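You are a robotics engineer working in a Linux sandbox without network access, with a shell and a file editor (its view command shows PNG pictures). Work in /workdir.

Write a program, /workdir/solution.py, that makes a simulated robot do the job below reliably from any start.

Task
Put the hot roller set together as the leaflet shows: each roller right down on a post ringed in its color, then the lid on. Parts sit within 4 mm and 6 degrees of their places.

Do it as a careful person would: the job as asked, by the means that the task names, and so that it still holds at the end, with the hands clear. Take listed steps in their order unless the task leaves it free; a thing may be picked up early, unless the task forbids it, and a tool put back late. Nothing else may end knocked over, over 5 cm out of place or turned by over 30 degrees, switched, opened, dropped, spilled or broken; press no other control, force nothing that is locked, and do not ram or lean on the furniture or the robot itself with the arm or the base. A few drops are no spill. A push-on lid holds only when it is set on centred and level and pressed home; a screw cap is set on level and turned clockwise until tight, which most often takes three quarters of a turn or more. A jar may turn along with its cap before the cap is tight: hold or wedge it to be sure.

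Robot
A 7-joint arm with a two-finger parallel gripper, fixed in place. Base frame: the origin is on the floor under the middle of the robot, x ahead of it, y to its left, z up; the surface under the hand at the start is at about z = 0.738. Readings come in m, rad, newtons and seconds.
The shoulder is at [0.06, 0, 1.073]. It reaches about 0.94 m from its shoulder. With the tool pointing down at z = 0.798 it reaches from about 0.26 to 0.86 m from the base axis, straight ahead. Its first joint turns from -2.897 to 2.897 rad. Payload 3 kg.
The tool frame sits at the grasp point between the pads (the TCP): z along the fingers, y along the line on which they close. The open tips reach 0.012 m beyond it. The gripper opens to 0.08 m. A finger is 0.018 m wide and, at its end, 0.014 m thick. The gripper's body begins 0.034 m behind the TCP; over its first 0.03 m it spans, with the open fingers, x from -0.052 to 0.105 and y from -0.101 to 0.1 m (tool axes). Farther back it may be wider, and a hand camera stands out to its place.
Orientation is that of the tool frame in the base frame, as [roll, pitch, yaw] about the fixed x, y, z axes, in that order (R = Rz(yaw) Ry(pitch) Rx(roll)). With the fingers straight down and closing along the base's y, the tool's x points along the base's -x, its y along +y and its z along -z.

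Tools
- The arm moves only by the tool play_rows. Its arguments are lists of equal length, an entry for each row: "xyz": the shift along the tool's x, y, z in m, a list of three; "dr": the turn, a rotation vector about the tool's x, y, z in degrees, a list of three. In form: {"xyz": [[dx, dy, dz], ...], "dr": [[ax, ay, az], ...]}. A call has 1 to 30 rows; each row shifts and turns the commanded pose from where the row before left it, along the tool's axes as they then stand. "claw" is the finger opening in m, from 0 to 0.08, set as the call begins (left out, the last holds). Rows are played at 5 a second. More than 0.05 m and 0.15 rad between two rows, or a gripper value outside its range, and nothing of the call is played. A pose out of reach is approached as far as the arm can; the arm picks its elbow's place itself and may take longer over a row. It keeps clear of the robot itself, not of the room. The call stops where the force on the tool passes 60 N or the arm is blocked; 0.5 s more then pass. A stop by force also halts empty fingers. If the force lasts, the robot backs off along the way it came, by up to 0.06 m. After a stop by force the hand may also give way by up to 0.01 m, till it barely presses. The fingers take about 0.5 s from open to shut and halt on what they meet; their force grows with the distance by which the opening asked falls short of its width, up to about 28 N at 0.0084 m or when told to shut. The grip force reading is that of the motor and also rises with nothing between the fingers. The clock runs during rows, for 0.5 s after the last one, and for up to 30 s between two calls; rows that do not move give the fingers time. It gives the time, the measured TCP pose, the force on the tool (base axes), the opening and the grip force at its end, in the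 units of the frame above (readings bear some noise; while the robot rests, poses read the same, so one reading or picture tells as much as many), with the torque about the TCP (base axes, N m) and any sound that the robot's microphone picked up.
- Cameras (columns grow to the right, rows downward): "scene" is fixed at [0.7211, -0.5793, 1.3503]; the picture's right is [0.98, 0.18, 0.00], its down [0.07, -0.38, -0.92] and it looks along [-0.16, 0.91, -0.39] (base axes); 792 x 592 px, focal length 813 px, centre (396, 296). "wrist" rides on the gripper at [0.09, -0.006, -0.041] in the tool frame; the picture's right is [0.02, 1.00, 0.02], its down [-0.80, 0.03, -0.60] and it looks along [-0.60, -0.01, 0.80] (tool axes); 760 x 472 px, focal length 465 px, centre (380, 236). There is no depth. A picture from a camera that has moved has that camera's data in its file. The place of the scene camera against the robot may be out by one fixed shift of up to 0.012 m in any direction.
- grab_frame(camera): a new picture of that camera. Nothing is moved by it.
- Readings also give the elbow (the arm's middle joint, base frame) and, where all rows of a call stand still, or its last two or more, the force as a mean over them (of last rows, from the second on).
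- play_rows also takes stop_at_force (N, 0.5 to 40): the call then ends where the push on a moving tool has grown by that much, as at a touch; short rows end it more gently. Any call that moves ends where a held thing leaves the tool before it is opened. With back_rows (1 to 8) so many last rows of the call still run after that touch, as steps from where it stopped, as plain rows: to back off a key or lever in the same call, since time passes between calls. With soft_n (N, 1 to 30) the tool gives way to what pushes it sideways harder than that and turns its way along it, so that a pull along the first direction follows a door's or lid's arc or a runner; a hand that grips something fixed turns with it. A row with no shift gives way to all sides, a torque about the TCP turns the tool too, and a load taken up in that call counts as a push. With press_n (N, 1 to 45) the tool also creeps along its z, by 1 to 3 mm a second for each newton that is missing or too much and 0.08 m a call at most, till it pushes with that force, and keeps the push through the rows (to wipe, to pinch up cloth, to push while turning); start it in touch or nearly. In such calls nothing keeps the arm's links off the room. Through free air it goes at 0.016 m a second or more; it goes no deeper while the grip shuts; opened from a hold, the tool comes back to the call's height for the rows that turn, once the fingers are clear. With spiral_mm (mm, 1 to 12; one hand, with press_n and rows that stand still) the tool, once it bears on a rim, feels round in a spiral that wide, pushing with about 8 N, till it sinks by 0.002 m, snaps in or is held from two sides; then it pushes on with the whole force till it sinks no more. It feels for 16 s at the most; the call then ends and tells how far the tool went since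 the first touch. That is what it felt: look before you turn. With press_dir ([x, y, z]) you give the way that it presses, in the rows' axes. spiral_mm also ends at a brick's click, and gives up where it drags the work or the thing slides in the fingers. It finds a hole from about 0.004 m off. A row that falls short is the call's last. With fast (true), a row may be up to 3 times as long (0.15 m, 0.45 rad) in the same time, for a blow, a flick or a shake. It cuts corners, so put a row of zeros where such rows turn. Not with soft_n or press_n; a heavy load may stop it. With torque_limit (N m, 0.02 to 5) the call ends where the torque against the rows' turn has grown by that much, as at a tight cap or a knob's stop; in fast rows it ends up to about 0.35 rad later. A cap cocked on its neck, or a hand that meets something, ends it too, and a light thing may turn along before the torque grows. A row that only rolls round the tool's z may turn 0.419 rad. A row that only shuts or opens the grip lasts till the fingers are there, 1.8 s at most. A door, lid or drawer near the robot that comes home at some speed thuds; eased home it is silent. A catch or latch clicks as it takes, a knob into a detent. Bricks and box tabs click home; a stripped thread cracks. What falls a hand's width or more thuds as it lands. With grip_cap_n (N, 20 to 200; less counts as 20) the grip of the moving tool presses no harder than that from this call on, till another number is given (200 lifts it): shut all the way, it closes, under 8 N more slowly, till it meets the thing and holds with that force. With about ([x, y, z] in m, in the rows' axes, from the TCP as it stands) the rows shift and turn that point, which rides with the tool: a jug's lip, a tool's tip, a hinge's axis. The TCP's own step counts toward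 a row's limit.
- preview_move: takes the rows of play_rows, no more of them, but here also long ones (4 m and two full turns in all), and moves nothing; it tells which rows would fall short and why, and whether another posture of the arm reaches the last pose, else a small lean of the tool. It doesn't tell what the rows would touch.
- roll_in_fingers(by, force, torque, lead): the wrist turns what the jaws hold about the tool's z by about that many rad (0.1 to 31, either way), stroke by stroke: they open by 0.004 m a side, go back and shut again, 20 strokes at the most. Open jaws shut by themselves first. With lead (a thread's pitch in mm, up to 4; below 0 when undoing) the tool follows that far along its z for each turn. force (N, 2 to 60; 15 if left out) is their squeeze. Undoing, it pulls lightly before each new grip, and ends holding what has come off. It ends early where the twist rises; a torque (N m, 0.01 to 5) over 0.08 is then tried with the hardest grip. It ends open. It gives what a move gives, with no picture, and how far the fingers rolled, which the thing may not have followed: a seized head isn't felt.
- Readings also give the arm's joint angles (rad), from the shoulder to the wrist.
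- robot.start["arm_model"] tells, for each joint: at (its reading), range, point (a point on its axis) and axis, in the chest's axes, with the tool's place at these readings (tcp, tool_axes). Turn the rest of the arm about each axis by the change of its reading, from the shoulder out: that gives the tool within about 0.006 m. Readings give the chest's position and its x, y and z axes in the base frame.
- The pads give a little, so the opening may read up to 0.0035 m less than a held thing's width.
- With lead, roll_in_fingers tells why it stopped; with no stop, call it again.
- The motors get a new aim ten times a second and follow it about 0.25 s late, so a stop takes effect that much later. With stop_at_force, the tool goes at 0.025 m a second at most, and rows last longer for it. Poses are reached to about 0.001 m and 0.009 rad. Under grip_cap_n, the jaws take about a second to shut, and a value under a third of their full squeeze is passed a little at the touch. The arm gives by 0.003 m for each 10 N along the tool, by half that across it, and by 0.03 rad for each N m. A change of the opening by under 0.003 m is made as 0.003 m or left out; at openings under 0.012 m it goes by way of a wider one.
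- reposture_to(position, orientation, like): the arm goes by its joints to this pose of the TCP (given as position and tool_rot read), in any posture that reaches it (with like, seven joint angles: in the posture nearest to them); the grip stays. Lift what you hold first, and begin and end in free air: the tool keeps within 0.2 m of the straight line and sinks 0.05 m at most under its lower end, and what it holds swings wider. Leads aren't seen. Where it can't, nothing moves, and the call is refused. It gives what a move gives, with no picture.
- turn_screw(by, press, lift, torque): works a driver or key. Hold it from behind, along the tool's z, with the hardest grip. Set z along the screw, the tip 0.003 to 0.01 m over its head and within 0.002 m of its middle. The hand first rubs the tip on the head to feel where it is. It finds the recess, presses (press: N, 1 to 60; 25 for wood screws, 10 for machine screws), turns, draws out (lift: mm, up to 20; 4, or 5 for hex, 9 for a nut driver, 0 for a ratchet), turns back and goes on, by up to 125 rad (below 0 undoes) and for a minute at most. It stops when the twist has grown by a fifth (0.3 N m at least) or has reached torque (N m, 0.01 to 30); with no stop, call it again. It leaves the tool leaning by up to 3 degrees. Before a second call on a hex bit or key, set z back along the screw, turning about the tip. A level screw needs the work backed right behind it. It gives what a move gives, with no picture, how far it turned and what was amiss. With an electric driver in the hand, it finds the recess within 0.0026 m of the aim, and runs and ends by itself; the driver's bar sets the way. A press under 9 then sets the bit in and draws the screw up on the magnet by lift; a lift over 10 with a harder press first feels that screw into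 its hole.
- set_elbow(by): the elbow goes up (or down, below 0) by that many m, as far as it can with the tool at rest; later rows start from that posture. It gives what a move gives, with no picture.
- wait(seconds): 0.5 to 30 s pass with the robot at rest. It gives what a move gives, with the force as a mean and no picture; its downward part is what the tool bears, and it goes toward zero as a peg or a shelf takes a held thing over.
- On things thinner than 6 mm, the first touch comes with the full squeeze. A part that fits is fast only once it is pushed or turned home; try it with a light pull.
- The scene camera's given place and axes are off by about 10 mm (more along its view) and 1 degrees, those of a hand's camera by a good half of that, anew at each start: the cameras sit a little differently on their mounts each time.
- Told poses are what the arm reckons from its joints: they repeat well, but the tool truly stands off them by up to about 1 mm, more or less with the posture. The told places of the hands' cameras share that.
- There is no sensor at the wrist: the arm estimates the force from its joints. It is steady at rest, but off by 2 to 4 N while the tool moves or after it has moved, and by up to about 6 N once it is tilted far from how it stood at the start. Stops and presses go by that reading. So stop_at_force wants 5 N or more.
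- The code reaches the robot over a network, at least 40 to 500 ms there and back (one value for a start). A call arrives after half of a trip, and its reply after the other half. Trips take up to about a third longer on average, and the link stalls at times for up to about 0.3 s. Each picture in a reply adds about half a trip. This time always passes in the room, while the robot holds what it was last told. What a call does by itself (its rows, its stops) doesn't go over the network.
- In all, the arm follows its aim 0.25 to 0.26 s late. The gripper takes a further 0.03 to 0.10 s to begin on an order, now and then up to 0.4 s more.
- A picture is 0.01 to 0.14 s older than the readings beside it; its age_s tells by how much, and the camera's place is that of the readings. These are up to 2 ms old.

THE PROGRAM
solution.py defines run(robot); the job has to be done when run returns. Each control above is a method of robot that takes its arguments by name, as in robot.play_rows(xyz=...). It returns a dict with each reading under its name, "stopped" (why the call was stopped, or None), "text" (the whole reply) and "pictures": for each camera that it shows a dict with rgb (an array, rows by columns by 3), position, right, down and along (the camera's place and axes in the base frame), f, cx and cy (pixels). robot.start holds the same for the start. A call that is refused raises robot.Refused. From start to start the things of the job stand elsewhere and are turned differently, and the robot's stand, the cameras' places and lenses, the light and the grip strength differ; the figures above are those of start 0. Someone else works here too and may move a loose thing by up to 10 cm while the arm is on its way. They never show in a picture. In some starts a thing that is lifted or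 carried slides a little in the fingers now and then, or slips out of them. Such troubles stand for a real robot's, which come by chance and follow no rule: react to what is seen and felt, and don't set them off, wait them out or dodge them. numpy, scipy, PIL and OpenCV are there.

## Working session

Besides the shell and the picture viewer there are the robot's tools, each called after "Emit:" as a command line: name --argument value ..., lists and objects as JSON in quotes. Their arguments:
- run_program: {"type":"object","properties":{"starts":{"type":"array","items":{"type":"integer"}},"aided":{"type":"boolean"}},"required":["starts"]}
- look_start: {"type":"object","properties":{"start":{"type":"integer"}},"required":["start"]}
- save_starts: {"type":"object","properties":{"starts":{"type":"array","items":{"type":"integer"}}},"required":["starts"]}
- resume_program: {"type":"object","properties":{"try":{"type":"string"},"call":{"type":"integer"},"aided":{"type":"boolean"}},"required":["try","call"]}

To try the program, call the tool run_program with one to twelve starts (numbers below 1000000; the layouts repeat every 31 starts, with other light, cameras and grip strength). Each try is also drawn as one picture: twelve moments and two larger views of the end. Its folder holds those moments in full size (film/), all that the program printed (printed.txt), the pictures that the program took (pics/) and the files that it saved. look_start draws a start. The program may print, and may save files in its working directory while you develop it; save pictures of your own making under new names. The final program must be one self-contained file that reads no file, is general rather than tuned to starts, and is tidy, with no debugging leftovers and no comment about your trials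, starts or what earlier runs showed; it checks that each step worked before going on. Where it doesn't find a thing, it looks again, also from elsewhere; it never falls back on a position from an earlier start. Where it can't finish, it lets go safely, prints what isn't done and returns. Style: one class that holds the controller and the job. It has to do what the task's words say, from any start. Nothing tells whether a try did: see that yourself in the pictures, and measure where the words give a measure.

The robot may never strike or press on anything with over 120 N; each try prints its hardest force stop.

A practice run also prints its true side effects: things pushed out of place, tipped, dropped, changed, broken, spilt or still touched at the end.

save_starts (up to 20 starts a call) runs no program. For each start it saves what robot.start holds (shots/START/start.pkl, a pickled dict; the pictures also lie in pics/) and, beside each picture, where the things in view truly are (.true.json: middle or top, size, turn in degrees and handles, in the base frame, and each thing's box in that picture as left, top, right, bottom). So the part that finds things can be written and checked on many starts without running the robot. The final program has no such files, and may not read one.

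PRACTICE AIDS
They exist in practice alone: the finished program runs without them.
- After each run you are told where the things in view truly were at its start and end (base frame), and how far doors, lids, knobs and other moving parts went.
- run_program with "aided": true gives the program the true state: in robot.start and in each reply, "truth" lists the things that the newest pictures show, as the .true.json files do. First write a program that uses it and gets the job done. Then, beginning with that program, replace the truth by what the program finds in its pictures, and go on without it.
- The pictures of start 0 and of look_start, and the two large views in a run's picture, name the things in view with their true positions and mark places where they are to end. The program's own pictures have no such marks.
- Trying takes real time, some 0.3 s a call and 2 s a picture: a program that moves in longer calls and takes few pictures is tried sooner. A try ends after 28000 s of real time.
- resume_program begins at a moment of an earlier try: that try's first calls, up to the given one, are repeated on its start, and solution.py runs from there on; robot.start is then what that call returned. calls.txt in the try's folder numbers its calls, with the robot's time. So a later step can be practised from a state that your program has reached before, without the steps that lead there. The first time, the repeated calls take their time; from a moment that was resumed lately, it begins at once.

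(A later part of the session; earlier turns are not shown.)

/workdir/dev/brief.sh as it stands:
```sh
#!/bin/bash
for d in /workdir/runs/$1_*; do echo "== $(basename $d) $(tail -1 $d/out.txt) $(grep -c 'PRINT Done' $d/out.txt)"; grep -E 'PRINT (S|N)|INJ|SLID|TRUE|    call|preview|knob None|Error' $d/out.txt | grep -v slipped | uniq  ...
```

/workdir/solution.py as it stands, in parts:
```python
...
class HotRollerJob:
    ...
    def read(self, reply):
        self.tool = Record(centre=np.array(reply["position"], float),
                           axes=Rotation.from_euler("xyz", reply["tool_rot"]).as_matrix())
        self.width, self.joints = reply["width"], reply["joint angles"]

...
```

Emit:
run_program --starts '[212,213,214,215,216,217,218,219,220,221,222,223]'

```text
start 212: the program ran to its end; ended at 537 s after 295 calls; force stops 0; side effects: none; picture: runs/026_start212/film.png
truly, at the start (base frame, m): small pink roller middle [0.513, 0.309, 0.784], turned -87.0 degrees; small pink roller middle [0.7, 0.258, 0.784], turned -131.0 degrees; medium teal roller middle [0.786, 0.311, 0.784], turned 160.0 degrees; medium teal roller middle [0.616, 0.391, 0.784], turned 167.0 degrees; large purple roller middle [0.624, 0.183, 0.784], turned 166.0 degrees; large purple roller middle [0.695, 0.386, 0.784], turned -73.0 degrees; heater lid middle [0.314, 0.713, 0.801], turned -139.0 degrees; roller heater middle [0.497, 0.477, 0.799], turned -45.0 degrees; roller board middle [0.504, 0.484, 0.749], turned -45.0 degrees
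truly, at the end (base frame, m): small pink roller middle [0.435, 0.496, 0.831], turned -43.0 degrees; small pink roller middle [0.478, 0.539, 0.831], turned -86.0 degrees; medium teal roller middle [0.515, 0.502, 0.831], turned -126.0 degrees; medium teal roller middle [0.471, 0.46, 0.831], turned -154.0 degrees; large purple roller middle [0.513, 0.418, 0.831], turned 150.0 degrees; large purple roller middle [0.555, 0.46, 0.831], turned -105.0 degrees; heater lid middle [0.496, 0.476, 0.841], turned 134.0 degrees; roller heater middle [0.497, 0.477, 0.799], turned -46.0 degrees; roller board middle [0.504, 0.484, 0.749], turned -45.0 degrees; roller leaflet middle [0.701, 0.676, 0.879], turned -46.0 degrees

start 213: the program ran to its end; ended at 519 s after 252 calls; force stops 0; side effects: none; picture: runs/026_start213/film.png
truly, at the start (base frame, m): small pink roller middle [0.536, 0.343, 0.771], turned 154.0 degrees; small pink roller middle [0.667, 0.311, 0.771], turned -148.0 degrees; medium teal roller middle [0.767, 0.351, 0.771], turned -47.0 degrees; medium teal roller middle [0.604, 0.393, 0.771], turned 76.0 degrees; large purple roller middle [0.614, 0.275, 0.771], turned -144.0 degrees; large purple roller middle [0.661, 0.45, 0.771], turned 10.0 degrees; heater lid middle [0.299, 0.733, 0.789], turned 151.0 degrees
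truly, at the end (base frame, m): small pink roller middle [0.443, 0.56, 0.818], turned 136.0 degrees; small pink roller middle [0.49, 0.599, 0.818], turned -178.0 degrees; medium teal roller middle [0.522, 0.559, 0.818], turned 109.0 degrees; medium teal roller middle [0.474, 0.52, 0.818], turned 75.0 degrees; large purple roller middle [0.512, 0.474, 0.818], turned -173.0 degrees; large purple roller middle [0.56, 0.512, 0.818], turned -23.0 degrees; heater lid middle [0.501, 0.535, 0.828], turned 129.0 degrees; roller heater middle [0.502, 0.534, 0.786], turned -51.0 degrees; roller board middle [0.51, 0.54, 0.736], turned -51.0 degrees; roller leaflet middle [0.704, 0.726, 0.866], turned -54.0 degrees

start 214: the program ran to its end; ended at 295 s after 167 calls; force stops 0; side effects: none; picture: runs/026_start214/film.png
truly, at the start (base frame, m): small pink roller middle [0.549, 0.057, 0.769], turned -129.0 degrees; small pink roller middle [0.684, -0.107, 0.769], turned 75.0 degrees; medium teal roller middle [0.748, -0.149, 0.769], turned -48.0 degrees; medium teal roller middle [0.679, 0.05, 0.769], turned -13.0 degrees; large purple roller middle [0.57, -0.075, 0.769], turned -41.0 degrees; large purple roller middle [0.783, -0.009, 0.769], turned 41.0 degrees; heater lid middle [0.627, 0.43, 0.786], turned 144.0 degrees; roller heater middle [0.649, 0.191, 0.783], turned -88.0 degrees; roller board middle [0.658, 0.191, 0.735], turned -88.0 degrees; coral towel middle [0.638, -0.345, 0.754], its own corners [[0.593, -0.234, 0.738], [0.559, -0.343, 0.739], [0.544, -0.463, 0.74], [0.626, -0.252, 0.775]], 29% lying open
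truly, at the end (base frame, m): small pink roller middle [0.617, 0.245, 0.814], turned -128.0 degrees; small pink roller middle [0.676, 0.248, 0.814], turned 45.0 degrees; medium teal roller middle [0.619, 0.196, 0.814], turned -78.0 degrees; medium teal roller middle [0.678, 0.197, 0.814], turned -28.0 degrees; large purple roller middle [0.622, 0.138, 0.814], turned 19.0 degrees; large purple roller middle [0.68, 0.141, 0.814], turned -3.0 degrees; heater lid middle [0.647, 0.19, 0.824], turned -87.0 degrees; roller heater middle [0.649, 0.191, 0.783], turned -88.0 degrees; roller board middle [0.658, 0.191, 0.735], turned -88.0 degrees; roller leaflet middle [0.928, 0.211, 0.865], turned -88.0 degrees

start 215: the program ran to its end; ended at 496 s after 280 calls; force stops 0; side effects: none; picture: runs/026_start215/film.png
truly, at the start (base frame, m): small pink roller middle [0.533, 0.336, 0.775], turned 80.0 degrees; small pink roller middle [0.676, 0.328, 0.775], turned -125.0 degrees; medium teal roller middle [0.763, 0.361, 0.775], turned 48.0 degrees; medium teal roller middle [0.59, 0.422, 0.775], turned 55.0 degrees; large purple roller middle [0.602, 0.241, 0.775], turned 172.0 degrees; large purple roller middle [0.692, 0.437, 0.775], turned -170.0 degrees; heater lid middle [0.285, 0.68, 0.792], turned -155.0 degrees; roller heater middle [0.472, 0.511, 0.79], turned -42.0 degrees; roller board middle [0.479, 0.519, 0.74], turned -42.0 degrees
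truly, at the end (base frame, m): small pink roller middle [0.41, 0.526, 0.822], turned 96.0 degrees; small pink roller middle [0.451, 0.572, 0.822], turned -139.0 degrees; medium teal roller middle [0.448, 0.493, 0.822], turned -75.0 degrees; medium teal roller middle [0.489, 0.538, 0.822], turned 57.0 degrees; large purple roller middle [0.533, 0.499, 0.822], turned -128.0 degrees; large purple roller middle [0.492, 0.453, 0.822], turned 178.0 degrees; heater lid middle [0.473, 0.511, 0.832], turned 138.0 degrees; roller heater middle [0.472, 0.511, 0.79], turned -42.0 degrees; roller board middle [0.479, 0.519, 0.74], turned -42.0 degrees; roller leaflet middle [0.628, 0.756, 0.87], turned -43.0 degrees

start 216: the program ran to its end; ended at 375 s after 211 calls; force stops 0; side effects: none; picture: runs/026_start216/film.png
truly, at the start (base frame, m): small pink roller middle [0.429, 0.424, 0.772], turned 59.0 degrees; small pink roller middle [0.591, 0.455, 0.772], turned -9.0 degrees; medium teal roller middle [0.666, 0.501, 0.772], turned -5.0 degrees; medium teal roller middle [0.467, 0.545, 0.772], turned 161.0 degrees; large purple roller middle [0.505, 0.381, 0.772], turned -146.0 degrees; large purple roller middle [0.571, 0.582, 0.772], turned 167.0 degrees; heater lid middle [0.202, 0.793, 0.789], turned -34.0 degrees; roller heater middle [0.39, 0.637, 0.787], turned -45.0 degrees; roller board middle [0.397, 0.644, 0.74], turned -45.0 degrees
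truly, at the end (base frame, m): small pink roller middle [0.331, 0.655, 0.817], turned 45.0 degrees; small pink roller middle [0.372, 0.696, 0.817], turned 37.0 degrees; medium teal roller middle [0.407, 0.662, 0.817], turned -20.0 degrees; medium teal roller middle [0.366, 0.62, 0.817], turned -76.0 degrees; large purple roller middle [0.406, 0.581, 0.817], turned -101.0 degrees; large purple roller middle [0.447, 0.622, 0.817], turned 136.0 degrees; heater lid middle [0.391, 0.636, 0.827], turned -44.0 degrees; roller heater middle [0.39, 0.637, 0.787], turned -45.0 degrees; roller board middle [0.397, 0.644, 0.74], turned -45.0 degrees; roller leaflet middle [0.587, 0.842, 0.869], turned -45.0 degrees

start 217: the program ran to its end; ended at 257 s after 163 calls; force stops 0; side effects: none; picture: runs/026_start217/film.png
truly, at the start (base frame, m): small pink roller middle [0.575, 0.35, 0.774], turned 100.0 degrees; small pink roller middle [0.734, 0.3, 0.774], turned 140.0 degrees; medium teal roller middle [0.755, 0.378, 0.774], turned -129.0 degrees; medium teal roller middle [0.637, 0.391, 0.774], turned 152.0 degrees; large purple roller middle [0.621, 0.26, 0.774], turned -164.0 degrees; large purple roller middle [0.712, 0.468, 0.774], turned -56.0 degrees; heater lid middle [0.352, 0.743, 0.791], turned -128.0 degrees
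truly, at the end (base frame, m): small pink roller middle [0.454, 0.553, 0.82], turned 115.0 degrees; small pink roller middle [0.497, 0.593, 0.82], turned 157.0 degrees; medium teal roller middle [0.531, 0.557, 0.82], turned -99.0 degrees; medium teal roller middle [0.487, 0.517, 0.82], turned -165.0 degrees; large purple roller middle [0.526, 0.476, 0.82], turned 165.0 degrees; large purple roller middle [0.57, 0.516, 0.82], turned 94.0 degrees; heater lid middle [0.514, 0.534, 0.83], turned -47.0 degrees; roller heater middle [0.513, 0.533, 0.789], turned -47.0 degrees; roller board middle [0.52, 0.539, 0.741], turned -48.0 degrees; roller leaflet middle [0.722, 0.723, 0.871], turned -48.0 degrees

start 218: the program ran to its end; ended at 353 s after 183 calls; force stops 0; side effects: none; picture: runs/026_start218/film.png
truly, at the start (base frame, m): small pink roller middle [0.558, 0.359, 0.779], turned 38.0 degrees; small pink roller middle [0.697, 0.324, 0.779], turned -178.0 degrees; medium teal roller middle [0.791, 0.341, 0.779], turned -110.0 degrees; medium teal roller middle [0.615, 0.447, 0.779], turned -70.0 degrees; large purple roller middle [0.634, 0.268, 0.779], turned 97.0 degrees; large purple roller middle [0.668, 0.469, 0.779], turned -167.0 degrees; heater lid middle [0.32, 0.671, 0.796], turned 32.0 degrees; roller heater middle [0.493, 0.509, 0.793], turned -46.0 degrees; roller board middle [0.5, 0.515, 0.746], turned -46.0 degrees
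truly, at the end (base frame, m): small pink roller middle [0.434, 0.529, 0.824], turned 40.0 degrees; small pink roller middle [0.477, 0.568, 0.824], turned 165.0 degrees; medium teal roller middle [0.51, 0.532, 0.824], turned -49.0 degrees; medium teal roller middle [0.468, 0.493, 0.824], turned -146.0 degrees; large purple roller middle [0.507, 0.452, 0.824], turned 75.0 degrees; large purple roller middle [0.55, 0.492, 0.824], turned 105.0 degrees; heater lid middle [0.494, 0.509, 0.833], turned -46.0 degrees; roller heater middle [0.493, 0.509, 0.793], turned -46.0 degrees; roller board middle [0.5, 0.515, 0.746], turned -46.0 degrees; roller leaflet middle [0.718, 0.689, 0.875], turned -46.0 degrees

start 219: the program ran to its end; ended at 256 s after 163 calls; force stops 0; side effects: none; picture: runs/026_start219/film.png
truly, at the start (base frame, m): small pink roller middle [0.534, 0.393, 0.78], turned -160.0 degrees; small pink roller middle [0.721, 0.381, 0.78], turned 93.0 degrees; medium teal roller middle [0.796, 0.429, 0.78], turned 63.0 degrees; medium teal roller middle [0.639, 0.421, 0.78], turned -122.0 degrees; large purple roller middle [0.663, 0.289, 0.78], turned 41.0 degrees; large purple roller middle [0.684, 0.514, 0.78], turned 171.0 degrees; heater lid middle [0.286, 0.68, 0.797], turned -157.0 degrees
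truly, at the end (base frame, m): small pink roller middle [0.424, 0.57, 0.826], turned -130.0 degrees; small pink roller middle [0.465, 0.615, 0.826], turned 63.0 degrees; medium teal roller middle [0.461, 0.536, 0.826], turned 93.0 degrees; medium teal roller middle [0.501, 0.58, 0.826], turned -165.0 degrees; large purple roller middle [0.505, 0.497, 0.826], turned 12.0 degrees; large purple roller middle [0.546, 0.542, 0.826], turned -144.0 degrees; heater lid middle [0.486, 0.556, 0.836], turned 137.0 degrees; roller heater middle [0.486, 0.555, 0.795], turned -42.0 degrees; roller board middle [0.492, 0.561, 0.746], turned -42.0 degrees; roller leaflet middle [0.692, 0.738, 0.876], turned -39.0 degrees

start 220: the program ran to its end; ended at 271 s after 165 calls; force stops 0; side effects: none; picture: runs/026_start220/film.png
truly, at the start (base frame, m): small pink roller middle [0.482, 0.392, 0.768], turned 20.0 degrees; small pink roller middle [0.633, 0.393, 0.768], turned -37.0 degrees; medium teal roller middle [0.699, 0.412, 0.768], turned -16.0 degrees; medium teal roller middle [0.559, 0.437, 0.768], turned 176.0 degrees; large purple roller middle [0.606, 0.333, 0.768], turned -112.0 degrees; large purple roller middle [0.64, 0.479, 0.768], turned -96.0 degrees; heater lid middle [0.263, 0.752, 0.786], turned 38.0 degrees
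truly, at the end (base frame, m): small pink roller middle [0.36, 0.566, 0.815], turned 20.0 degrees; small pink roller middle [0.397, 0.613, 0.815], turned 9.0 degrees; medium teal roller middle [0.436, 0.581, 0.815], turned -1.0 degrees; medium teal roller middle [0.399, 0.534, 0.815], turned 179.0 degrees; large purple roller middle [0.444, 0.498, 0.815], turned -50.0 degrees; large purple roller middle [0.482, 0.545, 0.815], turned -141.0 degrees; heater lid middle [0.422, 0.554, 0.825], turned -39.0 degrees; roller heater middle [0.422, 0.554, 0.783], turned -39.0 degrees; roller board middle [0.428, 0.561, 0.734], turned -39.0 degrees; roller leaflet middle [0.63, 0.738, 0.864], turned -37.0 degrees

start 221: the program ran to its end; ended at 316 s after 164 calls; force stops 0; side effects: none; picture: runs/026_start221/film.png
truly, at the start (base frame, m): small pink roller middle [0.558, 0.068, 0.776], turned -140.0 degrees; small pink roller middle [0.663, -0.088, 0.776], turned 133.0 degrees; medium teal roller middle [0.769, -0.128, 0.776], turned 119.0 degrees; medium teal roller middle [0.656, 0.036, 0.776], turned 179.0 degrees; large purple roller middle [0.609, -0.09, 0.776], turned -22.0 degrees; large purple roller middle [0.74, -0.012, 0.776], turned 1.0 degrees; heater lid middle [0.581, 0.467, 0.794], turned 37.0 degrees; coral towel middle [0.656, -0.354, 0.76], its own corners [[0.608, -0.245, 0.744], [0.577, -0.355, 0.745], [0.566, -0.475, 0.746], [0.641, -0.261, 0.781]], 29% lying open; roller heater middle [0.65, 0.182, 0.791], turned -86.0 degrees; roller board middle [0.659, 0.182, 0.741], turned -86.0 degrees
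truly, at the end (base frame, m): small pink roller middle [0.616, 0.237, 0.823], turned -124.0 degrees; small pink roller middle [0.677, 0.242, 0.823], turned 103.0 degrees; medium teal roller middle [0.68, 0.191, 0.823], turned 104.0 degrees; medium teal roller middle [0.619, 0.185, 0.823], turned 180.0 degrees; large purple roller middle [0.623, 0.125, 0.823], turned 38.0 degrees; large purple roller middle [0.685, 0.131, 0.823], turned -44.0 degrees; heater lid middle [0.65, 0.181, 0.833], turned 94.0 degrees; roller heater middle [0.65, 0.182, 0.791], turned -86.0 degrees; roller board middle [0.659, 0.182, 0.741], turned -86.0 degrees; roller leaflet middle [0.926, 0.256, 0.871], turned -86.0 degrees

start 222: the program ran to its end; ended at 322 s after 167 calls; force stops 0; side effects: none; picture: runs/026_start222/film.png
truly, at the start (base frame, m): small pink roller middle [0.498, 0.327, 0.786], turned 135.0 degrees; small pink roller middle [0.661, 0.259, 0.786], turned -178.0 degrees; medium teal roller middle [0.759, 0.346, 0.786], turned -171.0 degrees; medium teal roller middle [0.596, 0.367, 0.786], turned -69.0 degrees; large purple roller middle [0.55, 0.23, 0.786], turned -76.0 degrees; large purple roller middle [0.678, 0.405, 0.786], turned -57.0 degrees; heater lid middle [0.344, 0.704, 0.803], turned -145.0 degrees; roller heater middle [0.485, 0.494, 0.801], turned -52.0 degrees; roller board middle [0.493, 0.5, 0.752], turned -52.0 degrees
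truly, at the end (base frame, m): small pink roller middle [0.427, 0.519, 0.832], turned 149.0 degrees; small pink roller middle [0.474, 0.557, 0.832], turned -178.0 degrees; medium teal roller middle [0.458, 0.479, 0.832], turned -96.0 degrees; medium teal roller middle [0.506, 0.518, 0.832], turned -70.0 degrees; large purple roller middle [0.494, 0.435, 0.832], turned -105.0 degrees; large purple roller middle [0.542, 0.472, 0.832], turned -102.0 degrees; heater lid middle [0.487, 0.493, 0.842], turned -51.0 degrees; roller heater middle [0.485, 0.494, 0.801], turned -52.0 degrees; roller board middle [0.493, 0.5, 0.752], turned -52.0 degrees; roller leaflet middle [0.719, 0.663, 0.882], turned -52.0 degrees

start 223: the program ran to its end; ended at 308 s after 165 calls; force stops 0; side effects: none; picture: runs/026_start223/film.png
truly, at the start (base frame, m): small pink roller middle [0.569, -0.053, 0.775], turned 53.0 degrees; small pink roller middle [0.695, -0.155, 0.775], turned -37.0 degrees; medium teal roller middle [0.787, -0.196, 0.775], turned -47.0 degrees; medium teal roller middle [0.691, -0.074, 0.775], turned -50.0 degrees; large purple roller middle [0.583, -0.175, 0.775], turned -171.0 degrees; large purple roller middle [0.794, -0.068, 0.775], turned -139.0 degrees; heater lid middle [0.691, 0.423, 0.793], turned -121.0 degrees; roller heater middle [0.686, 0.12, 0.79], turned -91.0 degrees; roller board middle [0.696, 0.12, 0.741], turned -91.0 degrees
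truly, at the end (base frame, m): small pink roller middle [0.657, 0.177, 0.822], turned 37.0 degrees; small pink roller middle [0.718, 0.177, 0.822], turned -66.0 degrees; medium teal roller middle [0.656, 0.127, 0.822], turned -31.0 degrees; medium teal roller middle [0.717, 0.126, 0.822], turned 0.0 degrees; large purple roller middle [0.656, 0.068, 0.822], turned 158.0 degrees; large purple roller middle [0.716, 0.067, 0.822], turned -94.0 degrees; heater lid middle [0.687, 0.12, 0.832], turned -90.0 degrees; roller heater middle [0.686, 0.12, 0.79], turned -91.0 degrees; roller board middle [0.696, 0.12, 0.741], turned -91.0 degrees; roller leaflet middle [0.966, 0.104, 0.87], turned -90.0 degrees
```

```bash
cd /workdir && dev/brief.sh 026 5
```

```text
== 026_start212 cpu 46 time 537 calls 295 pics 97 1
PRINT Setback: it is no longer where it was seen.
    call 94 164.3 row 5: the held thing left the tool;  0.0  ['set_down', 'travel'] [126.6 -33.9 107.9]
    call 285 517.9 row 18: the held thing left the tool; 0.0  ['put_on_heater', 'lower'] [ -0.2  -0.1 102.6]
== 026_start213 cpu 35 time 518 calls 252 pics 77 1
    call 83 159.2 row 9: the held thing left the tool;  0.0 {'heard': 'thud'} ['put_on_heater', 'travel'] [245.9  78.2 127. ]
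== 026_start214 cpu 22 time 294 calls 167 pics 47 1
    call 155 275.2  0.0144 {'the tool went since the first touch': [-0.0023, 0.0001, -0.001]} ['put_on_heater'] [-0.  -2.2 93.6]
== 026_start215 cpu 43 time 496 calls 280 pics 90 1
PRINT Setback: it is no longer where it was seen.
== 026_start216 cpu 27 time 374 calls 211 pics 64 1
PRINT Setback: it is no longer where it was seen.
== 026_start217 cpu 20 time 257 calls 163 pics 47 1
== 026_start218 cpu 25 time 352 calls 183 pics 55 1
PRINT Setback: it is no longer where it was seen.
== 026_start219 cpu 20 time 256 calls 163 pics 47 1
== 026_start220 cpu 21 time 271 calls 165 pics 48 1
152/p43 t246 check_hold SLID [ 0.1 -0.5  5.5] [ 0. -0.  0.]
== 026_start221 cpu 22 time 316 calls 164 pics 47 1
== 026_start222 cpu 21 time 321 calls 167 pics 49 1
== 026_start223 cpu 22 time 308 calls 165 pics 48 1
64/p19 t119 check_hold SLID [-0.4 -0.1  3.3] [ 0. -0.  0.]
```

```bash
cd /workdir && tail -13 runs/026_start214/out.txt | cut -c1-150; sed -n '/no longer/,$p' runs/026_start215/out.txt | grep -e ' plan grip' -e locate_rollers | cut -c1-170 | head -12
```

```text
141/p40 t237 sight_knob knob [-240.7  -11.4   86.4] yaw 52.4
141/p40 t237 locate_lid knob [-240.7  -11.4   86.4] yaw 52.4; False
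143/p40 t237 plan grip k0 [-240.7  -11.4   92.4] lean [0. 0.] psi -72 cost 0.04; grip k0 [  0.    0.  130.6] lean [0. 0.] psi 75 cost 0.11
146/p41 t244 lower 0.4; [-1.1, 0.2, 0.7]
147/p41 t245 pick [-0.1 -0.   6.1]; 14.9
154/p42 t258 lower 10.1; [-2.8, -1.5, 1.3]
    call 155 275.2  0.0144 {'the tool went since the first touch': [-0.0023, 0.0001, -0.001]} ['put_on_heater'] [-0.  -2.2 93.6]
157/p42 t278 lower 9.5; [2.5, -0.4, 0.7]
163/p44 t287 sight_knob knob [  0.1  -1.5 124.6] yaw -0.1
167/p46 t294 sight_knob knob [  0.3  -2.  124.7] yaw 0.1
167/p46 t294 locate_lid knob [  0.3  -2.  124.7] yaw 0.1; False
PRINT Done: all six rollers are down on their posts and the lid is on.
cpu 22 time 294 calls 167 pics 47
95/p30 t149 locate_rollers purple [ 277.  -113.4   31.4]; purple [212.4  92.   31.6]; teal [235.2 128.6  16.1] axis [-86.5  50.2  -1. ]
105/p34 t165 plan grip k0 [212.4  92.   46.4] lean [-0.  0.] psi -20 cost 0.03; grip k0 [ 200.  -200.    40.2] lean [0. 0.] psi 5 cost 0.01
129/p43 t219 locate_rollers purple [ 200.4 -201.1   26.1]; purple [ 276.6 -114.4   32.9]; teal [235.4 128.5  16.2] axis [-86.6  50.    0. ]
139/p47 t235 plan grip ke [233.9 125.9  21.4] lean [  0. -30.] psi -16 cost 0.90; grip ke [   0.  -200.    16.2] lean [ 0. -0.] psi -4 cost 0.51
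164/p56 t290 locate_rollers purple [ 276.9 -113.6   31.5]; purple [ 199.6 -202.3   28. ]; teal [   0.3 -193.5   10.1] axis [-100.    -0.     0.7]
174/p60 t305 plan grip k60 [  -8.8 -193.5   10.9] lean [  0.  -29.6] psi -95 cost 0.30; grip k60 [  -0.7 -200.2   34.6] lean [-0. 60.] psi 101 cost 1.05
192/p65 t353 locate_rollers purple [ 277.  -113.8   31.6]; teal [   1.1 -199.7   27.7]; purple [ 199.7 -202.6   28. ]
194/p65 t353 plan grip k0 [   1.1 -199.7   42.5] lean [ 0. -0.] psi -7 cost 0.01; grip k0 [ -6.2 -30.4  93.7] lean [0. 0.] psi -52 cost 0.09
212/p70 t386 locate_rollers purple [ 277.  -113.9   31.7]; purple [ 200.2 -201.7   27.1]
214/p70 t386 plan grip k-0 [ 200.2 -201.7   41.8] lean [-0. -0.] psi 2 cost 0.01; grip k0 [ 52.5 -30.4  93.7] lean [0. 0.] psi -46 cost 0.08
232/p75 t419 locate_rollers purple [ 276.8 -114.    32. ]
234/p75 t419 plan grip k0 [ 276.8 -114.    46.8] lean [0. 0.] psi 6 cost 0.01; grip k0 [52.5 30.4 93.7] lean [0. 0.] psi 43 cost 0.09
```

```bash
cd /workdir && cat dev/build.sh && dev/build.sh && wc -l solution.py && python -c "import ast;ast.parse(open('solution.py').read())" && grep -n "open(\|np.load\|pickle\|imwrite\|truth" solution.py; tail -40 solution.py
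```

```text
#!/bin/bash
cd /workdir; cat dev/p[0-9]_*.py "$@" > solution.py; python3 -m py_compile solution.py && wc -l solution.py
1437 solution.py
1437 solution.py
            self.check_posts()
        if len(self.filled) < len(POST_COLOURS):
            self.locate_rollers()
        if len(self.filled) < len(POST_COLOURS):
            self.move_roller()
        else:
            self.locate_lid()
            self.lid_on = lid_is_on(self.heater, self.knob)
            if not self.lid_on:
                self.move_lid()

    def back_off(self):
        """Puts back what the hand holds, and clears the hand."""
        with suppress(RuntimeError, self.robot.Refused):
            if self.held:
                return self.set_down(self.grip)
        with suppress(RuntimeError, self.robot.Refused):
            if self.held:
                self.lower(changed(self.tool, centre=at_height(self.tool.centre, self.floor)))
            self.let_go()

    def run(self):
        for _ in range(MAX_ROUNDS):
            try:
                self.do_round()
            except (RuntimeError, self.robot.Refused) as trouble:
                print(f"Setback: {trouble}.")
                self.futile_rounds += 1
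                self.back_off()
            if self.lid_on:
                print("Done: all six rollers are down on their posts and the lid is on.")
                return
            if self.futile_rounds >= MAX_FUTILE_ROUNDS:
                break
        empty = [f"a {seat.colour} roller" for colour in COLOURS for seat in self.seats(colour)]
        print("Not done. Not in place: " + ", ".join(empty + ["the lid"]) + ".")


def run(robot):
    HotRollerJob(robot).run()
```

Emit:
run_program --starts '[224,225,226,227,228,229,230,231,232,233,234,235]' --aided false

```text
start 224: the program ran to its end; ended at 287 s after 168 calls; force stops 0; side effects: none; picture: runs/027_start224/film.png
truly, at the start (base frame, m): small pink roller middle [0.467, 0.463, 0.78], turned 3.0 degrees; small pink roller middle [0.66, 0.416, 0.78], turned 8.0 degrees; medium teal roller middle [0.694, 0.47, 0.78], turned -58.0 degrees; medium teal roller middle [0.543, 0.506, 0.78], turned 59.0 degrees; large purple roller middle [0.602, 0.362, 0.78], turned -115.0 degrees; large purple roller middle [0.603, 0.549, 0.78], turned -102.0 degrees; heater lid middle [0.225, 0.845, 0.797], turned 83.0 degrees; coral towel middle [0.79, 0.236, 0.764], its own corners [[0.68, 0.283, 0.749], [0.733, 0.181, 0.749], [0.806, 0.085, 0.75], [0.716, 0.293, 0.785]], 29% lying open
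truly, at the end (base frame, m): small pink roller middle [0.359, 0.64, 0.827], turned 33.0 degrees; small pink roller middle [0.4, 0.685, 0.827], turned 39.0 degrees; medium teal roller middle [0.437, 0.65, 0.827], turned -74.0 degrees; medium teal roller middle [0.396, 0.606, 0.827], turned 59.0 degrees; large purple roller middle [0.439, 0.565, 0.827], turned -55.0 degrees; large purple roller middle [0.48, 0.61, 0.827], turned -132.0 degrees; heater lid middle [0.42, 0.625, 0.837], turned 137.0 degrees; roller heater middle [0.42, 0.623, 0.795], turned -43.0 degrees; roller board middle [0.427, 0.63, 0.746], turned -43.0 degrees; roller leaflet middle [0.579, 0.848, 0.875], turned -43.0 degrees
Done: all six rollers are down on their posts and the lid is on.

start 225: the program ran to its end; ended at 267 s after 163 calls; force stops 0; side effects: none; picture: runs/027_start225/film.png
truly, at the start (base frame, m): small pink roller middle [0.446, 0.403, 0.785], turned -84.0 degrees; small pink roller middle [0.597, 0.359, 0.785], turned -179.0 degrees; medium teal roller middle [0.646, 0.453, 0.785], turned -12.0 degrees; medium teal roller middle [0.509, 0.468, 0.785], turned -22.0 degrees; large purple roller middle [0.513, 0.297, 0.785], turned 49.0 degrees; large purple roller middle [0.619, 0.494, 0.785], turned 168.0 degrees; heater lid middle [0.203, 0.76, 0.803], turned 134.0 degrees; roller heater middle [0.405, 0.582, 0.801], turned -47.0 degrees; roller board middle [0.412, 0.589, 0.751], turned -47.0 degrees; coral towel middle [0.746, 0.168, 0.769], its own corners [[0.639, 0.223, 0.754], [0.684, 0.118, 0.754], [0.751, 0.017, 0.755], [0.676, 0.231, 0.79]], 29% lying open
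truly, at the end (base frame, m): small pink roller middle [0.344, 0.603, 0.833], turned -70.0 degrees; small pink roller middle [0.389, 0.645, 0.833], turned 151.0 degrees; medium teal roller middle [0.424, 0.608, 0.833], turned 33.0 degrees; medium teal roller middle [0.379, 0.565, 0.833], turned -36.0 degrees; large purple roller middle [0.42, 0.522, 0.833], turned 18.0 degrees; large purple roller middle [0.464, 0.564, 0.833], turned -146.0 degrees; heater lid middle [0.406, 0.581, 0.843], turned 133.0 degrees; roller heater middle [0.405, 0.582, 0.801], turned -47.0 degrees; roller board middle [0.412, 0.589, 0.751], turned -47.0 degrees; roller leaflet middle [0.618, 0.758, 0.88], turned -49.0 degrees
Done: all six rollers are down on their posts and the lid is on.

start 226: the program ran to its end; ended at 366 s after 184 calls; force stops 0; side effects: none; picture: runs/027_start226/film.png
truly, at the start (base frame, m): small pink roller middle [0.553, -0.196, 0.777], turned 18.0 degrees; small pink roller middle [0.639, -0.289, 0.777], turned 86.0 degrees; medium teal roller middle [0.709, -0.328, 0.777], turned 178.0 degrees; medium teal roller middle [0.666, -0.152, 0.777], turned -60.0 degrees; large purple roller middle [0.551, -0.274, 0.777], turned 72.0 degrees; large purple roller middle [0.762, -0.188, 0.777], turned 117.0 degrees; heater lid middle [0.635, 0.243, 0.794], turned 87.0 degrees; coral towel middle [0.593, -0.548, 0.763], its own corners [[0.557, -0.434, 0.747], [0.515, -0.54, 0.747], [0.49, -0.658, 0.748], [0.588, -0.454, 0.784]], 29% lying open
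truly, at the end (base frame, m): small pink roller middle [0.677, 0.039, 0.823], turned 2.0 degrees; small pink roller middle [0.619, 0.041, 0.823], turned 60.0 degrees; medium teal roller middle [0.676, -0.01, 0.823], turned 147.0 degrees; medium teal roller middle [0.616, -0.008, 0.823], turned -90.0 degrees; large purple roller middle [0.615, -0.065, 0.823], turned 60.0 degrees; large purple roller middle [0.674, -0.068, 0.823], turned 89.0 degrees; heater lid middle [0.647, -0.015, 0.832], turned 88.0 degrees; roller heater middle [0.646, -0.015, 0.792], turned -92.0 degrees; roller board middle [0.656, -0.015, 0.744], turned -92.0 degrees; roller leaflet middle [0.926, 0.009, 0.874], turned -93.0 degrees
Setback: it is no longer where it was seen.
Done: all six rollers are down on their posts and the lid is on.

start 227: the program ran to its end; ended at 595 s after 336 calls; force stops 0; side effects: none; picture: runs/027_start227/film.png
truly, at the start (base frame, m): small pink roller middle [0.57, -0.053, 0.769], turned 86.0 degrees; small pink roller middle [0.669, -0.212, 0.769], turned -64.0 degrees; medium teal roller middle [0.749, -0.161, 0.769], turned -53.0 degrees; medium teal roller middle [0.665, -0.059, 0.769], turned -109.0 degrees; large purple roller middle [0.566, -0.18, 0.769], turned 50.0 degrees; large purple roller middle [0.768, -0.07, 0.769], turned -23.0 degrees; heater lid middle [0.72, 0.359, 0.786], turned 155.0 degrees; coral towel middle [0.614, -0.425, 0.755], its own corners [[0.579, -0.31, 0.74], [0.535, -0.416, 0.74], [0.509, -0.534, 0.741], [0.609, -0.331, 0.776]], 29% lying open
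truly, at the end (base frame, m): small pink roller middle [0.646, 0.163, 0.814], turned 101.0 degrees; small pink roller middle [0.703, 0.16, 0.814], turned -93.0 degrees; medium teal roller middle [0.701, 0.112, 0.814], turned 162.0 degrees; medium teal roller middle [0.644, 0.115, 0.814], turned -110.0 degrees; large purple roller middle [0.641, 0.059, 0.814], turned 19.0 degrees; large purple roller middle [0.698, 0.056, 0.814], turned 22.0 degrees; heater lid middle [0.673, 0.108, 0.823], turned 87.0 degrees; roller heater middle [0.672, 0.108, 0.784], turned -93.0 degrees; roller board middle [0.681, 0.108, 0.737], turned -93.0 degrees; roller leaflet middle [0.949, 0.102, 0.867], turned -96.0 degrees
Setback: it is no longer where it was seen.
Setback: the heater wasn't found again.
Done: all six rollers are down on their posts and the lid is on.

start 228: the program ran to its end; ended at 310 s after 183 calls; force stops 0; side effects: none; picture: runs/027_start228/film.png
truly, at the start (base frame, m): small pink roller middle [0.576, 0.271, 0.778], turned 125.0 degrees; small pink roller middle [0.749, 0.246, 0.778], turned -171.0 degrees; medium teal roller middle [0.792, 0.266, 0.778], turned 17.0 degrees; medium teal roller middle [0.641, 0.346, 0.778], turned 170.0 degrees; large purple roller middle [0.635, 0.194, 0.778], turned 155.0 degrees; large purple roller middle [0.717, 0.352, 0.778], turned 35.0 degrees; heater lid middle [0.39, 0.7, 0.796], turned -15.0 degrees; roller heater middle [0.538, 0.455, 0.793], turned -51.0 degrees; roller board middle [0.546, 0.461, 0.743], turned -51.0 degrees
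truly, at the end (base frame, m): small pink roller middle [0.478, 0.481, 0.826], turned 126.0 degrees; small pink roller middle [0.527, 0.52, 0.826], turned 173.0 degrees; medium teal roller middle [0.559, 0.479, 0.826], turned 1.0 degrees; medium teal roller middle [0.511, 0.44, 0.826], turned 110.0 degrees; large purple roller middle [0.548, 0.393, 0.826], turned 141.0 degrees; large purple roller middle [0.596, 0.433, 0.826], turned -10.0 degrees; heater lid middle [0.539, 0.455, 0.836], turned -51.0 degrees; roller heater middle [0.539, 0.455, 0.793], turned -51.0 degrees; roller board middle [0.546, 0.461, 0.743], turned -51.0 degrees; roller leaflet middle [0.756, 0.63, 0.873], turned -51.0 degrees
Done: all six rollers are down on their posts and the lid is on.

start 229: the program ran to its end; ended at 316 s after 184 calls; force stops 0; side effects: none; picture: runs/027_start229/film.png
truly, at the start (base frame, m): small pink roller middle [0.585, -0.119, 0.784], turned 105.0 degrees; small pink roller middle [0.681, -0.224, 0.784], turned 120.0 degrees; medium teal roller middle [0.786, -0.218, 0.784], turned 139.0 degrees; medium teal roller middle [0.698, -0.091, 0.784], turned -141.0 degrees; large purple roller middle [0.584, -0.22, 0.784], turned -158.0 degrees; large purple roller middle [0.769, -0.14, 0.784], turned -118.0 degrees; heater lid middle [0.691, 0.277, 0.802], turned 178.0 degrees
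truly, at the end (base frame, m): small pink roller middle [0.648, 0.108, 0.831], turned 105.0 degrees; small pink roller middle [0.708, 0.11, 0.831], turned 90.0 degrees; medium teal roller middle [0.65, 0.059, 0.831], turned 124.0 degrees; medium teal roller middle [0.709, 0.061, 0.831], turned -157.0 degrees; large purple roller middle [0.651, 0.0, 0.831], turned -98.0 degrees; large purple roller middle [0.711, 0.003, 0.831], turned -149.0 degrees; heater lid middle [0.68, 0.054, 0.84], turned 92.0 degrees; roller heater middle [0.68, 0.054, 0.799], turned -88.0 degrees; roller board middle [0.689, 0.054, 0.75], turned -88.0 degrees; roller leaflet middle [0.959, 0.027, 0.88], turned -89.0 degrees
Setback: it is no longer where it was seen.
Done: all six rollers are down on their posts and the lid is on.

start 230: the program ran to its end; ended at 614 s after 311 calls; force stops 0; side effects: none; picture: runs/027_start230/film.png
truly, at the start (base frame, m): small pink roller middle [0.551, -0.199, 0.774], turned 165.0 degrees; small pink roller middle [0.644, -0.322, 0.774], turned -124.0 degrees; medium teal roller middle [0.757, -0.335, 0.774], turned -171.0 degrees; medium teal roller middle [0.678, -0.202, 0.774], turned -162.0 degrees; large purple roller middle [0.591, -0.312, 0.774], turned -115.0 degrees; large purple roller middle [0.769, -0.203, 0.774], turned 7.0 degrees; heater lid middle [0.633, 0.205, 0.791], turned -107.0 degrees; roller heater middle [0.659, -0.044, 0.789], turned -92.0 degrees; roller board middle [0.669, -0.044, 0.74], turned -92.0 degrees
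truly, at the end (base frame, m): small pink roller middle [0.632, 0.012, 0.82], turned 165.0 degrees; small pink roller middle [0.69, 0.01, 0.82], turned -138.0 degrees; medium teal roller middle [0.689, -0.04, 0.82], turned -155.0 degrees; medium teal roller middle [0.63, -0.037, 0.82], turned -140.0 degrees; large purple roller middle [0.629, -0.095, 0.82], turned -129.0 degrees; large purple roller middle [0.688, -0.096, 0.82], turned -30.0 degrees; heater lid middle [0.659, -0.044, 0.829], turned -91.0 degrees; roller heater middle [0.659, -0.044, 0.789], turned -92.0 degrees; roller board middle [0.669, -0.044, 0.74], turned -92.0 degrees; roller leaflet middle [0.941, -0.109, 0.87], turned -92.0 degrees
Setback: it is no longer where it was seen.
Setback: it slipped out of the fingers.
Setback: it slipped out of the fingers.
Done: all six rollers are down on their posts and the lid is on.

start 231: the program ran to its end; ended at 268 s after 163 calls; force stops 0; side effects: none; picture: runs/027_start231/film.png
truly, at the start (base frame, m): small pink roller middle [0.572, -0.138, 0.778], turned -52.0 degrees; small pink roller middle [0.676, -0.27, 0.778], turned -113.0 degrees; medium teal roller middle [0.746, -0.282, 0.778], turned 142.0 degrees; medium teal roller middle [0.675, -0.177, 0.778], turned 11.0 degrees; large purple roller middle [0.588, -0.248, 0.778], turned -98.0 degrees; large purple roller middle [0.775, -0.188, 0.778], turned -27.0 degrees; heater lid middle [0.639, 0.245, 0.795], turned -167.0 degrees; roller heater middle [0.672, 0.013, 0.793], turned -91.0 degrees; roller board middle [0.682, 0.013, 0.745], turned -91.0 degrees
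truly, at the end (base frame, m): small pink roller middle [0.644, 0.069, 0.824], turned -53.0 degrees; small pink roller middle [0.703, 0.067, 0.824], turned -150.0 degrees; medium teal roller middle [0.643, 0.019, 0.824], turned 154.0 degrees; medium teal roller middle [0.702, 0.019, 0.824], turned -35.0 degrees; large purple roller middle [0.642, -0.038, 0.824], turned -113.0 degrees; large purple roller middle [0.701, -0.038, 0.824], turned -58.0 degrees; heater lid middle [0.672, 0.013, 0.833], turned -91.0 degrees; roller heater middle [0.672, 0.013, 0.793], turned -91.0 degrees; roller board middle [0.682, 0.013, 0.745], turned -91.0 degrees; roller leaflet middle [0.957, 0.014, 0.874], turned -92.0 degrees
Done: all six rollers are down on their posts and the lid is on.

start 232: the program ran to its end; ended at 339 s after 181 calls; force stops 0; side effects: none; picture: runs/027_start232/film.png
truly, at the start (base frame, m): small pink roller middle [0.598, -0.096, 0.782], turned 47.0 degrees; small pink roller middle [0.671, -0.278, 0.782], turned 52.0 degrees; medium teal roller middle [0.741, -0.264, 0.782], turned -179.0 degrees; medium teal roller middle [0.668, -0.154, 0.782], turned -91.0 degrees; large purple roller middle [0.592, -0.255, 0.782], turned 154.0 degrees; large purple roller middle [0.762, -0.156, 0.782], turned 100.0 degrees; heater lid middle [0.641, 0.295, 0.8], turned 48.0 degrees; roller heater middle [0.666, 0.034, 0.797], turned -87.0 degrees; roller board middle [0.675, 0.034, 0.748], turned -87.0 degrees
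truly, at the end (base frame, m): small pink roller middle [0.693, 0.092, 0.829], turned 48.0 degrees; small pink roller middle [0.633, 0.088, 0.829], turned 36.0 degrees; medium teal roller middle [0.696, 0.041, 0.829], turned -164.0 degrees; medium teal roller middle [0.636, 0.038, 0.829], turned -120.0 degrees; large purple roller middle [0.639, -0.022, 0.829], turned 140.0 degrees; large purple roller middle [0.7, -0.018, 0.829], turned 69.0 degrees; heater lid middle [0.666, 0.034, 0.839], turned 93.0 degrees; roller heater middle [0.666, 0.033, 0.797], turned -87.0 degrees; roller board middle [0.675, 0.034, 0.748], turned -87.0 degrees; roller leaflet middle [0.944, 0.076, 0.878], turned -88.0 degrees
Setback: it slipped out of the fingers.
Done: all six rollers are down on their posts and the lid is on.

start 233: the program ran to its end; ended at 286 s after 163 calls; force stops 0; side effects: none; picture: runs/027_start233/film.png
truly, at the start (base frame, m): small pink roller middle [0.495, 0.351, 0.781], turned 166.0 degrees; small pink roller middle [0.638, 0.298, 0.781], turned -45.0 degrees; medium teal roller middle [0.725, 0.374, 0.781], turned 156.0 degrees; medium teal roller middle [0.558, 0.398, 0.781], turned -107.0 degrees; large purple roller middle [0.579, 0.305, 0.781], turned 47.0 degrees; large purple roller middle [0.624, 0.51, 0.781], turned -172.0 degrees; heater lid middle [0.266, 0.779, 0.799], turned -112.0 degrees
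truly, at the end (base frame, m): small pink roller middle [0.4, 0.556, 0.828], turned -149.0 degrees; small pink roller middle [0.445, 0.595, 0.828], turned -75.0 degrees; medium teal roller middle [0.478, 0.557, 0.828], turned -143.0 degrees; medium teal roller middle [0.432, 0.518, 0.828], turned -105.0 degrees; large purple roller middle [0.47, 0.473, 0.828], turned 15.0 degrees; large purple roller middle [0.517, 0.513, 0.828], turned -127.0 degrees; heater lid middle [0.459, 0.532, 0.838], turned -49.0 degrees; roller heater middle [0.459, 0.533, 0.797], turned -49.0 degrees; roller board middle [0.466, 0.539, 0.747], turned -49.0 degrees; roller leaflet middle [0.684, 0.701, 0.877], turned -48.0 degrees
Done: all six rollers are down on their posts and the lid is on.

start 234: the program ran to its end; ended at 268 s after 163 calls; force stops 0; side effects: none; picture: runs/027_start234/film.png
truly, at the start (base frame, m): small pink roller middle [0.593, -0.015, 0.774], turned -117.0 degrees; small pink roller middle [0.647, -0.159, 0.774], turned -98.0 degrees; medium teal roller middle [0.726, -0.162, 0.774], turned -61.0 degrees; medium teal roller middle [0.656, -0.051, 0.774], turned -103.0 degrees; large purple roller middle [0.578, -0.141, 0.774], turned 129.0 degrees; large purple roller middle [0.732, -0.061, 0.774], turned 5.0 degrees; heater lid middle [0.629, 0.402, 0.792], turned -72.0 degrees; roller heater middle [0.651, 0.131, 0.789], turned -91.0 degrees; roller board middle [0.66, 0.131, 0.739], turned -91.0 degrees
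truly, at the end (base frame, m): small pink roller middle [0.682, 0.189, 0.821], turned -180.0 degrees; small pink roller middle [0.621, 0.189, 0.821], turned -98.0 degrees; medium teal roller middle [0.681, 0.137, 0.821], turned -61.0 degrees; medium teal roller middle [0.62, 0.138, 0.821], turned -103.0 degrees; large purple roller middle [0.62, 0.079, 0.821], turned 100.0 degrees; large purple roller middle [0.681, 0.078, 0.821], turned -26.0 degrees; heater lid middle [0.65, 0.131, 0.831], turned -90.0 degrees; roller heater middle [0.651, 0.131, 0.789], turned -91.0 degrees; roller board middle [0.66, 0.131, 0.739], turned -91.0 degrees; roller leaflet middle [0.921, 0.145, 0.869], turned -90.0 degrees
Done: all six rollers are down on their posts and the lid is on.

start 235: the program ran to its end; ended at 335 s after 164 calls; force stops 0; side effects: none; picture: runs/027_start235/film.png
truly, at the start (base frame, m): small pink roller middle [0.567, -0.17, 0.777], turned 59.0 degrees; small pink roller middle [0.632, -0.345, 0.777], turned 111.0 degrees; medium teal roller middle [0.738, -0.354, 0.777], turned 102.0 degrees; medium teal roller middle [0.66, -0.226, 0.777], turned -69.0 degrees; large purple roller middle [0.564, -0.341, 0.777], turned 3.0 degrees; large purple roller middle [0.745, -0.26, 0.777], turned -109.0 degrees; heater lid middle [0.631, 0.184, 0.795], turned 77.0 degrees
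truly, at the end (base frame, m): small pink roller middle [0.636, 0.012, 0.825], turned 90.0 degrees; small pink roller middle [0.698, 0.01, 0.825], turned 141.0 degrees; medium teal roller middle [0.634, -0.039, 0.825], turned 101.0 degrees; medium teal roller middle [0.697, -0.042, 0.825], turned -84.0 degrees; large purple roller middle [0.632, -0.099, 0.825], turned -12.0 degrees; large purple roller middle [0.694, -0.101, 0.825], turned -140.0 degrees; heater lid middle [0.665, -0.046, 0.835], turned 88.0 degrees; roller heater middle [0.665, -0.046, 0.793], turned -92.0 degrees; roller board middle [0.675, -0.047, 0.743], turned -92.0 degrees; roller leaflet middle [0.941, -0.125, 0.873], turned -92.0 degrees
Done: all six rollers are down on their posts and the lid is on.
```

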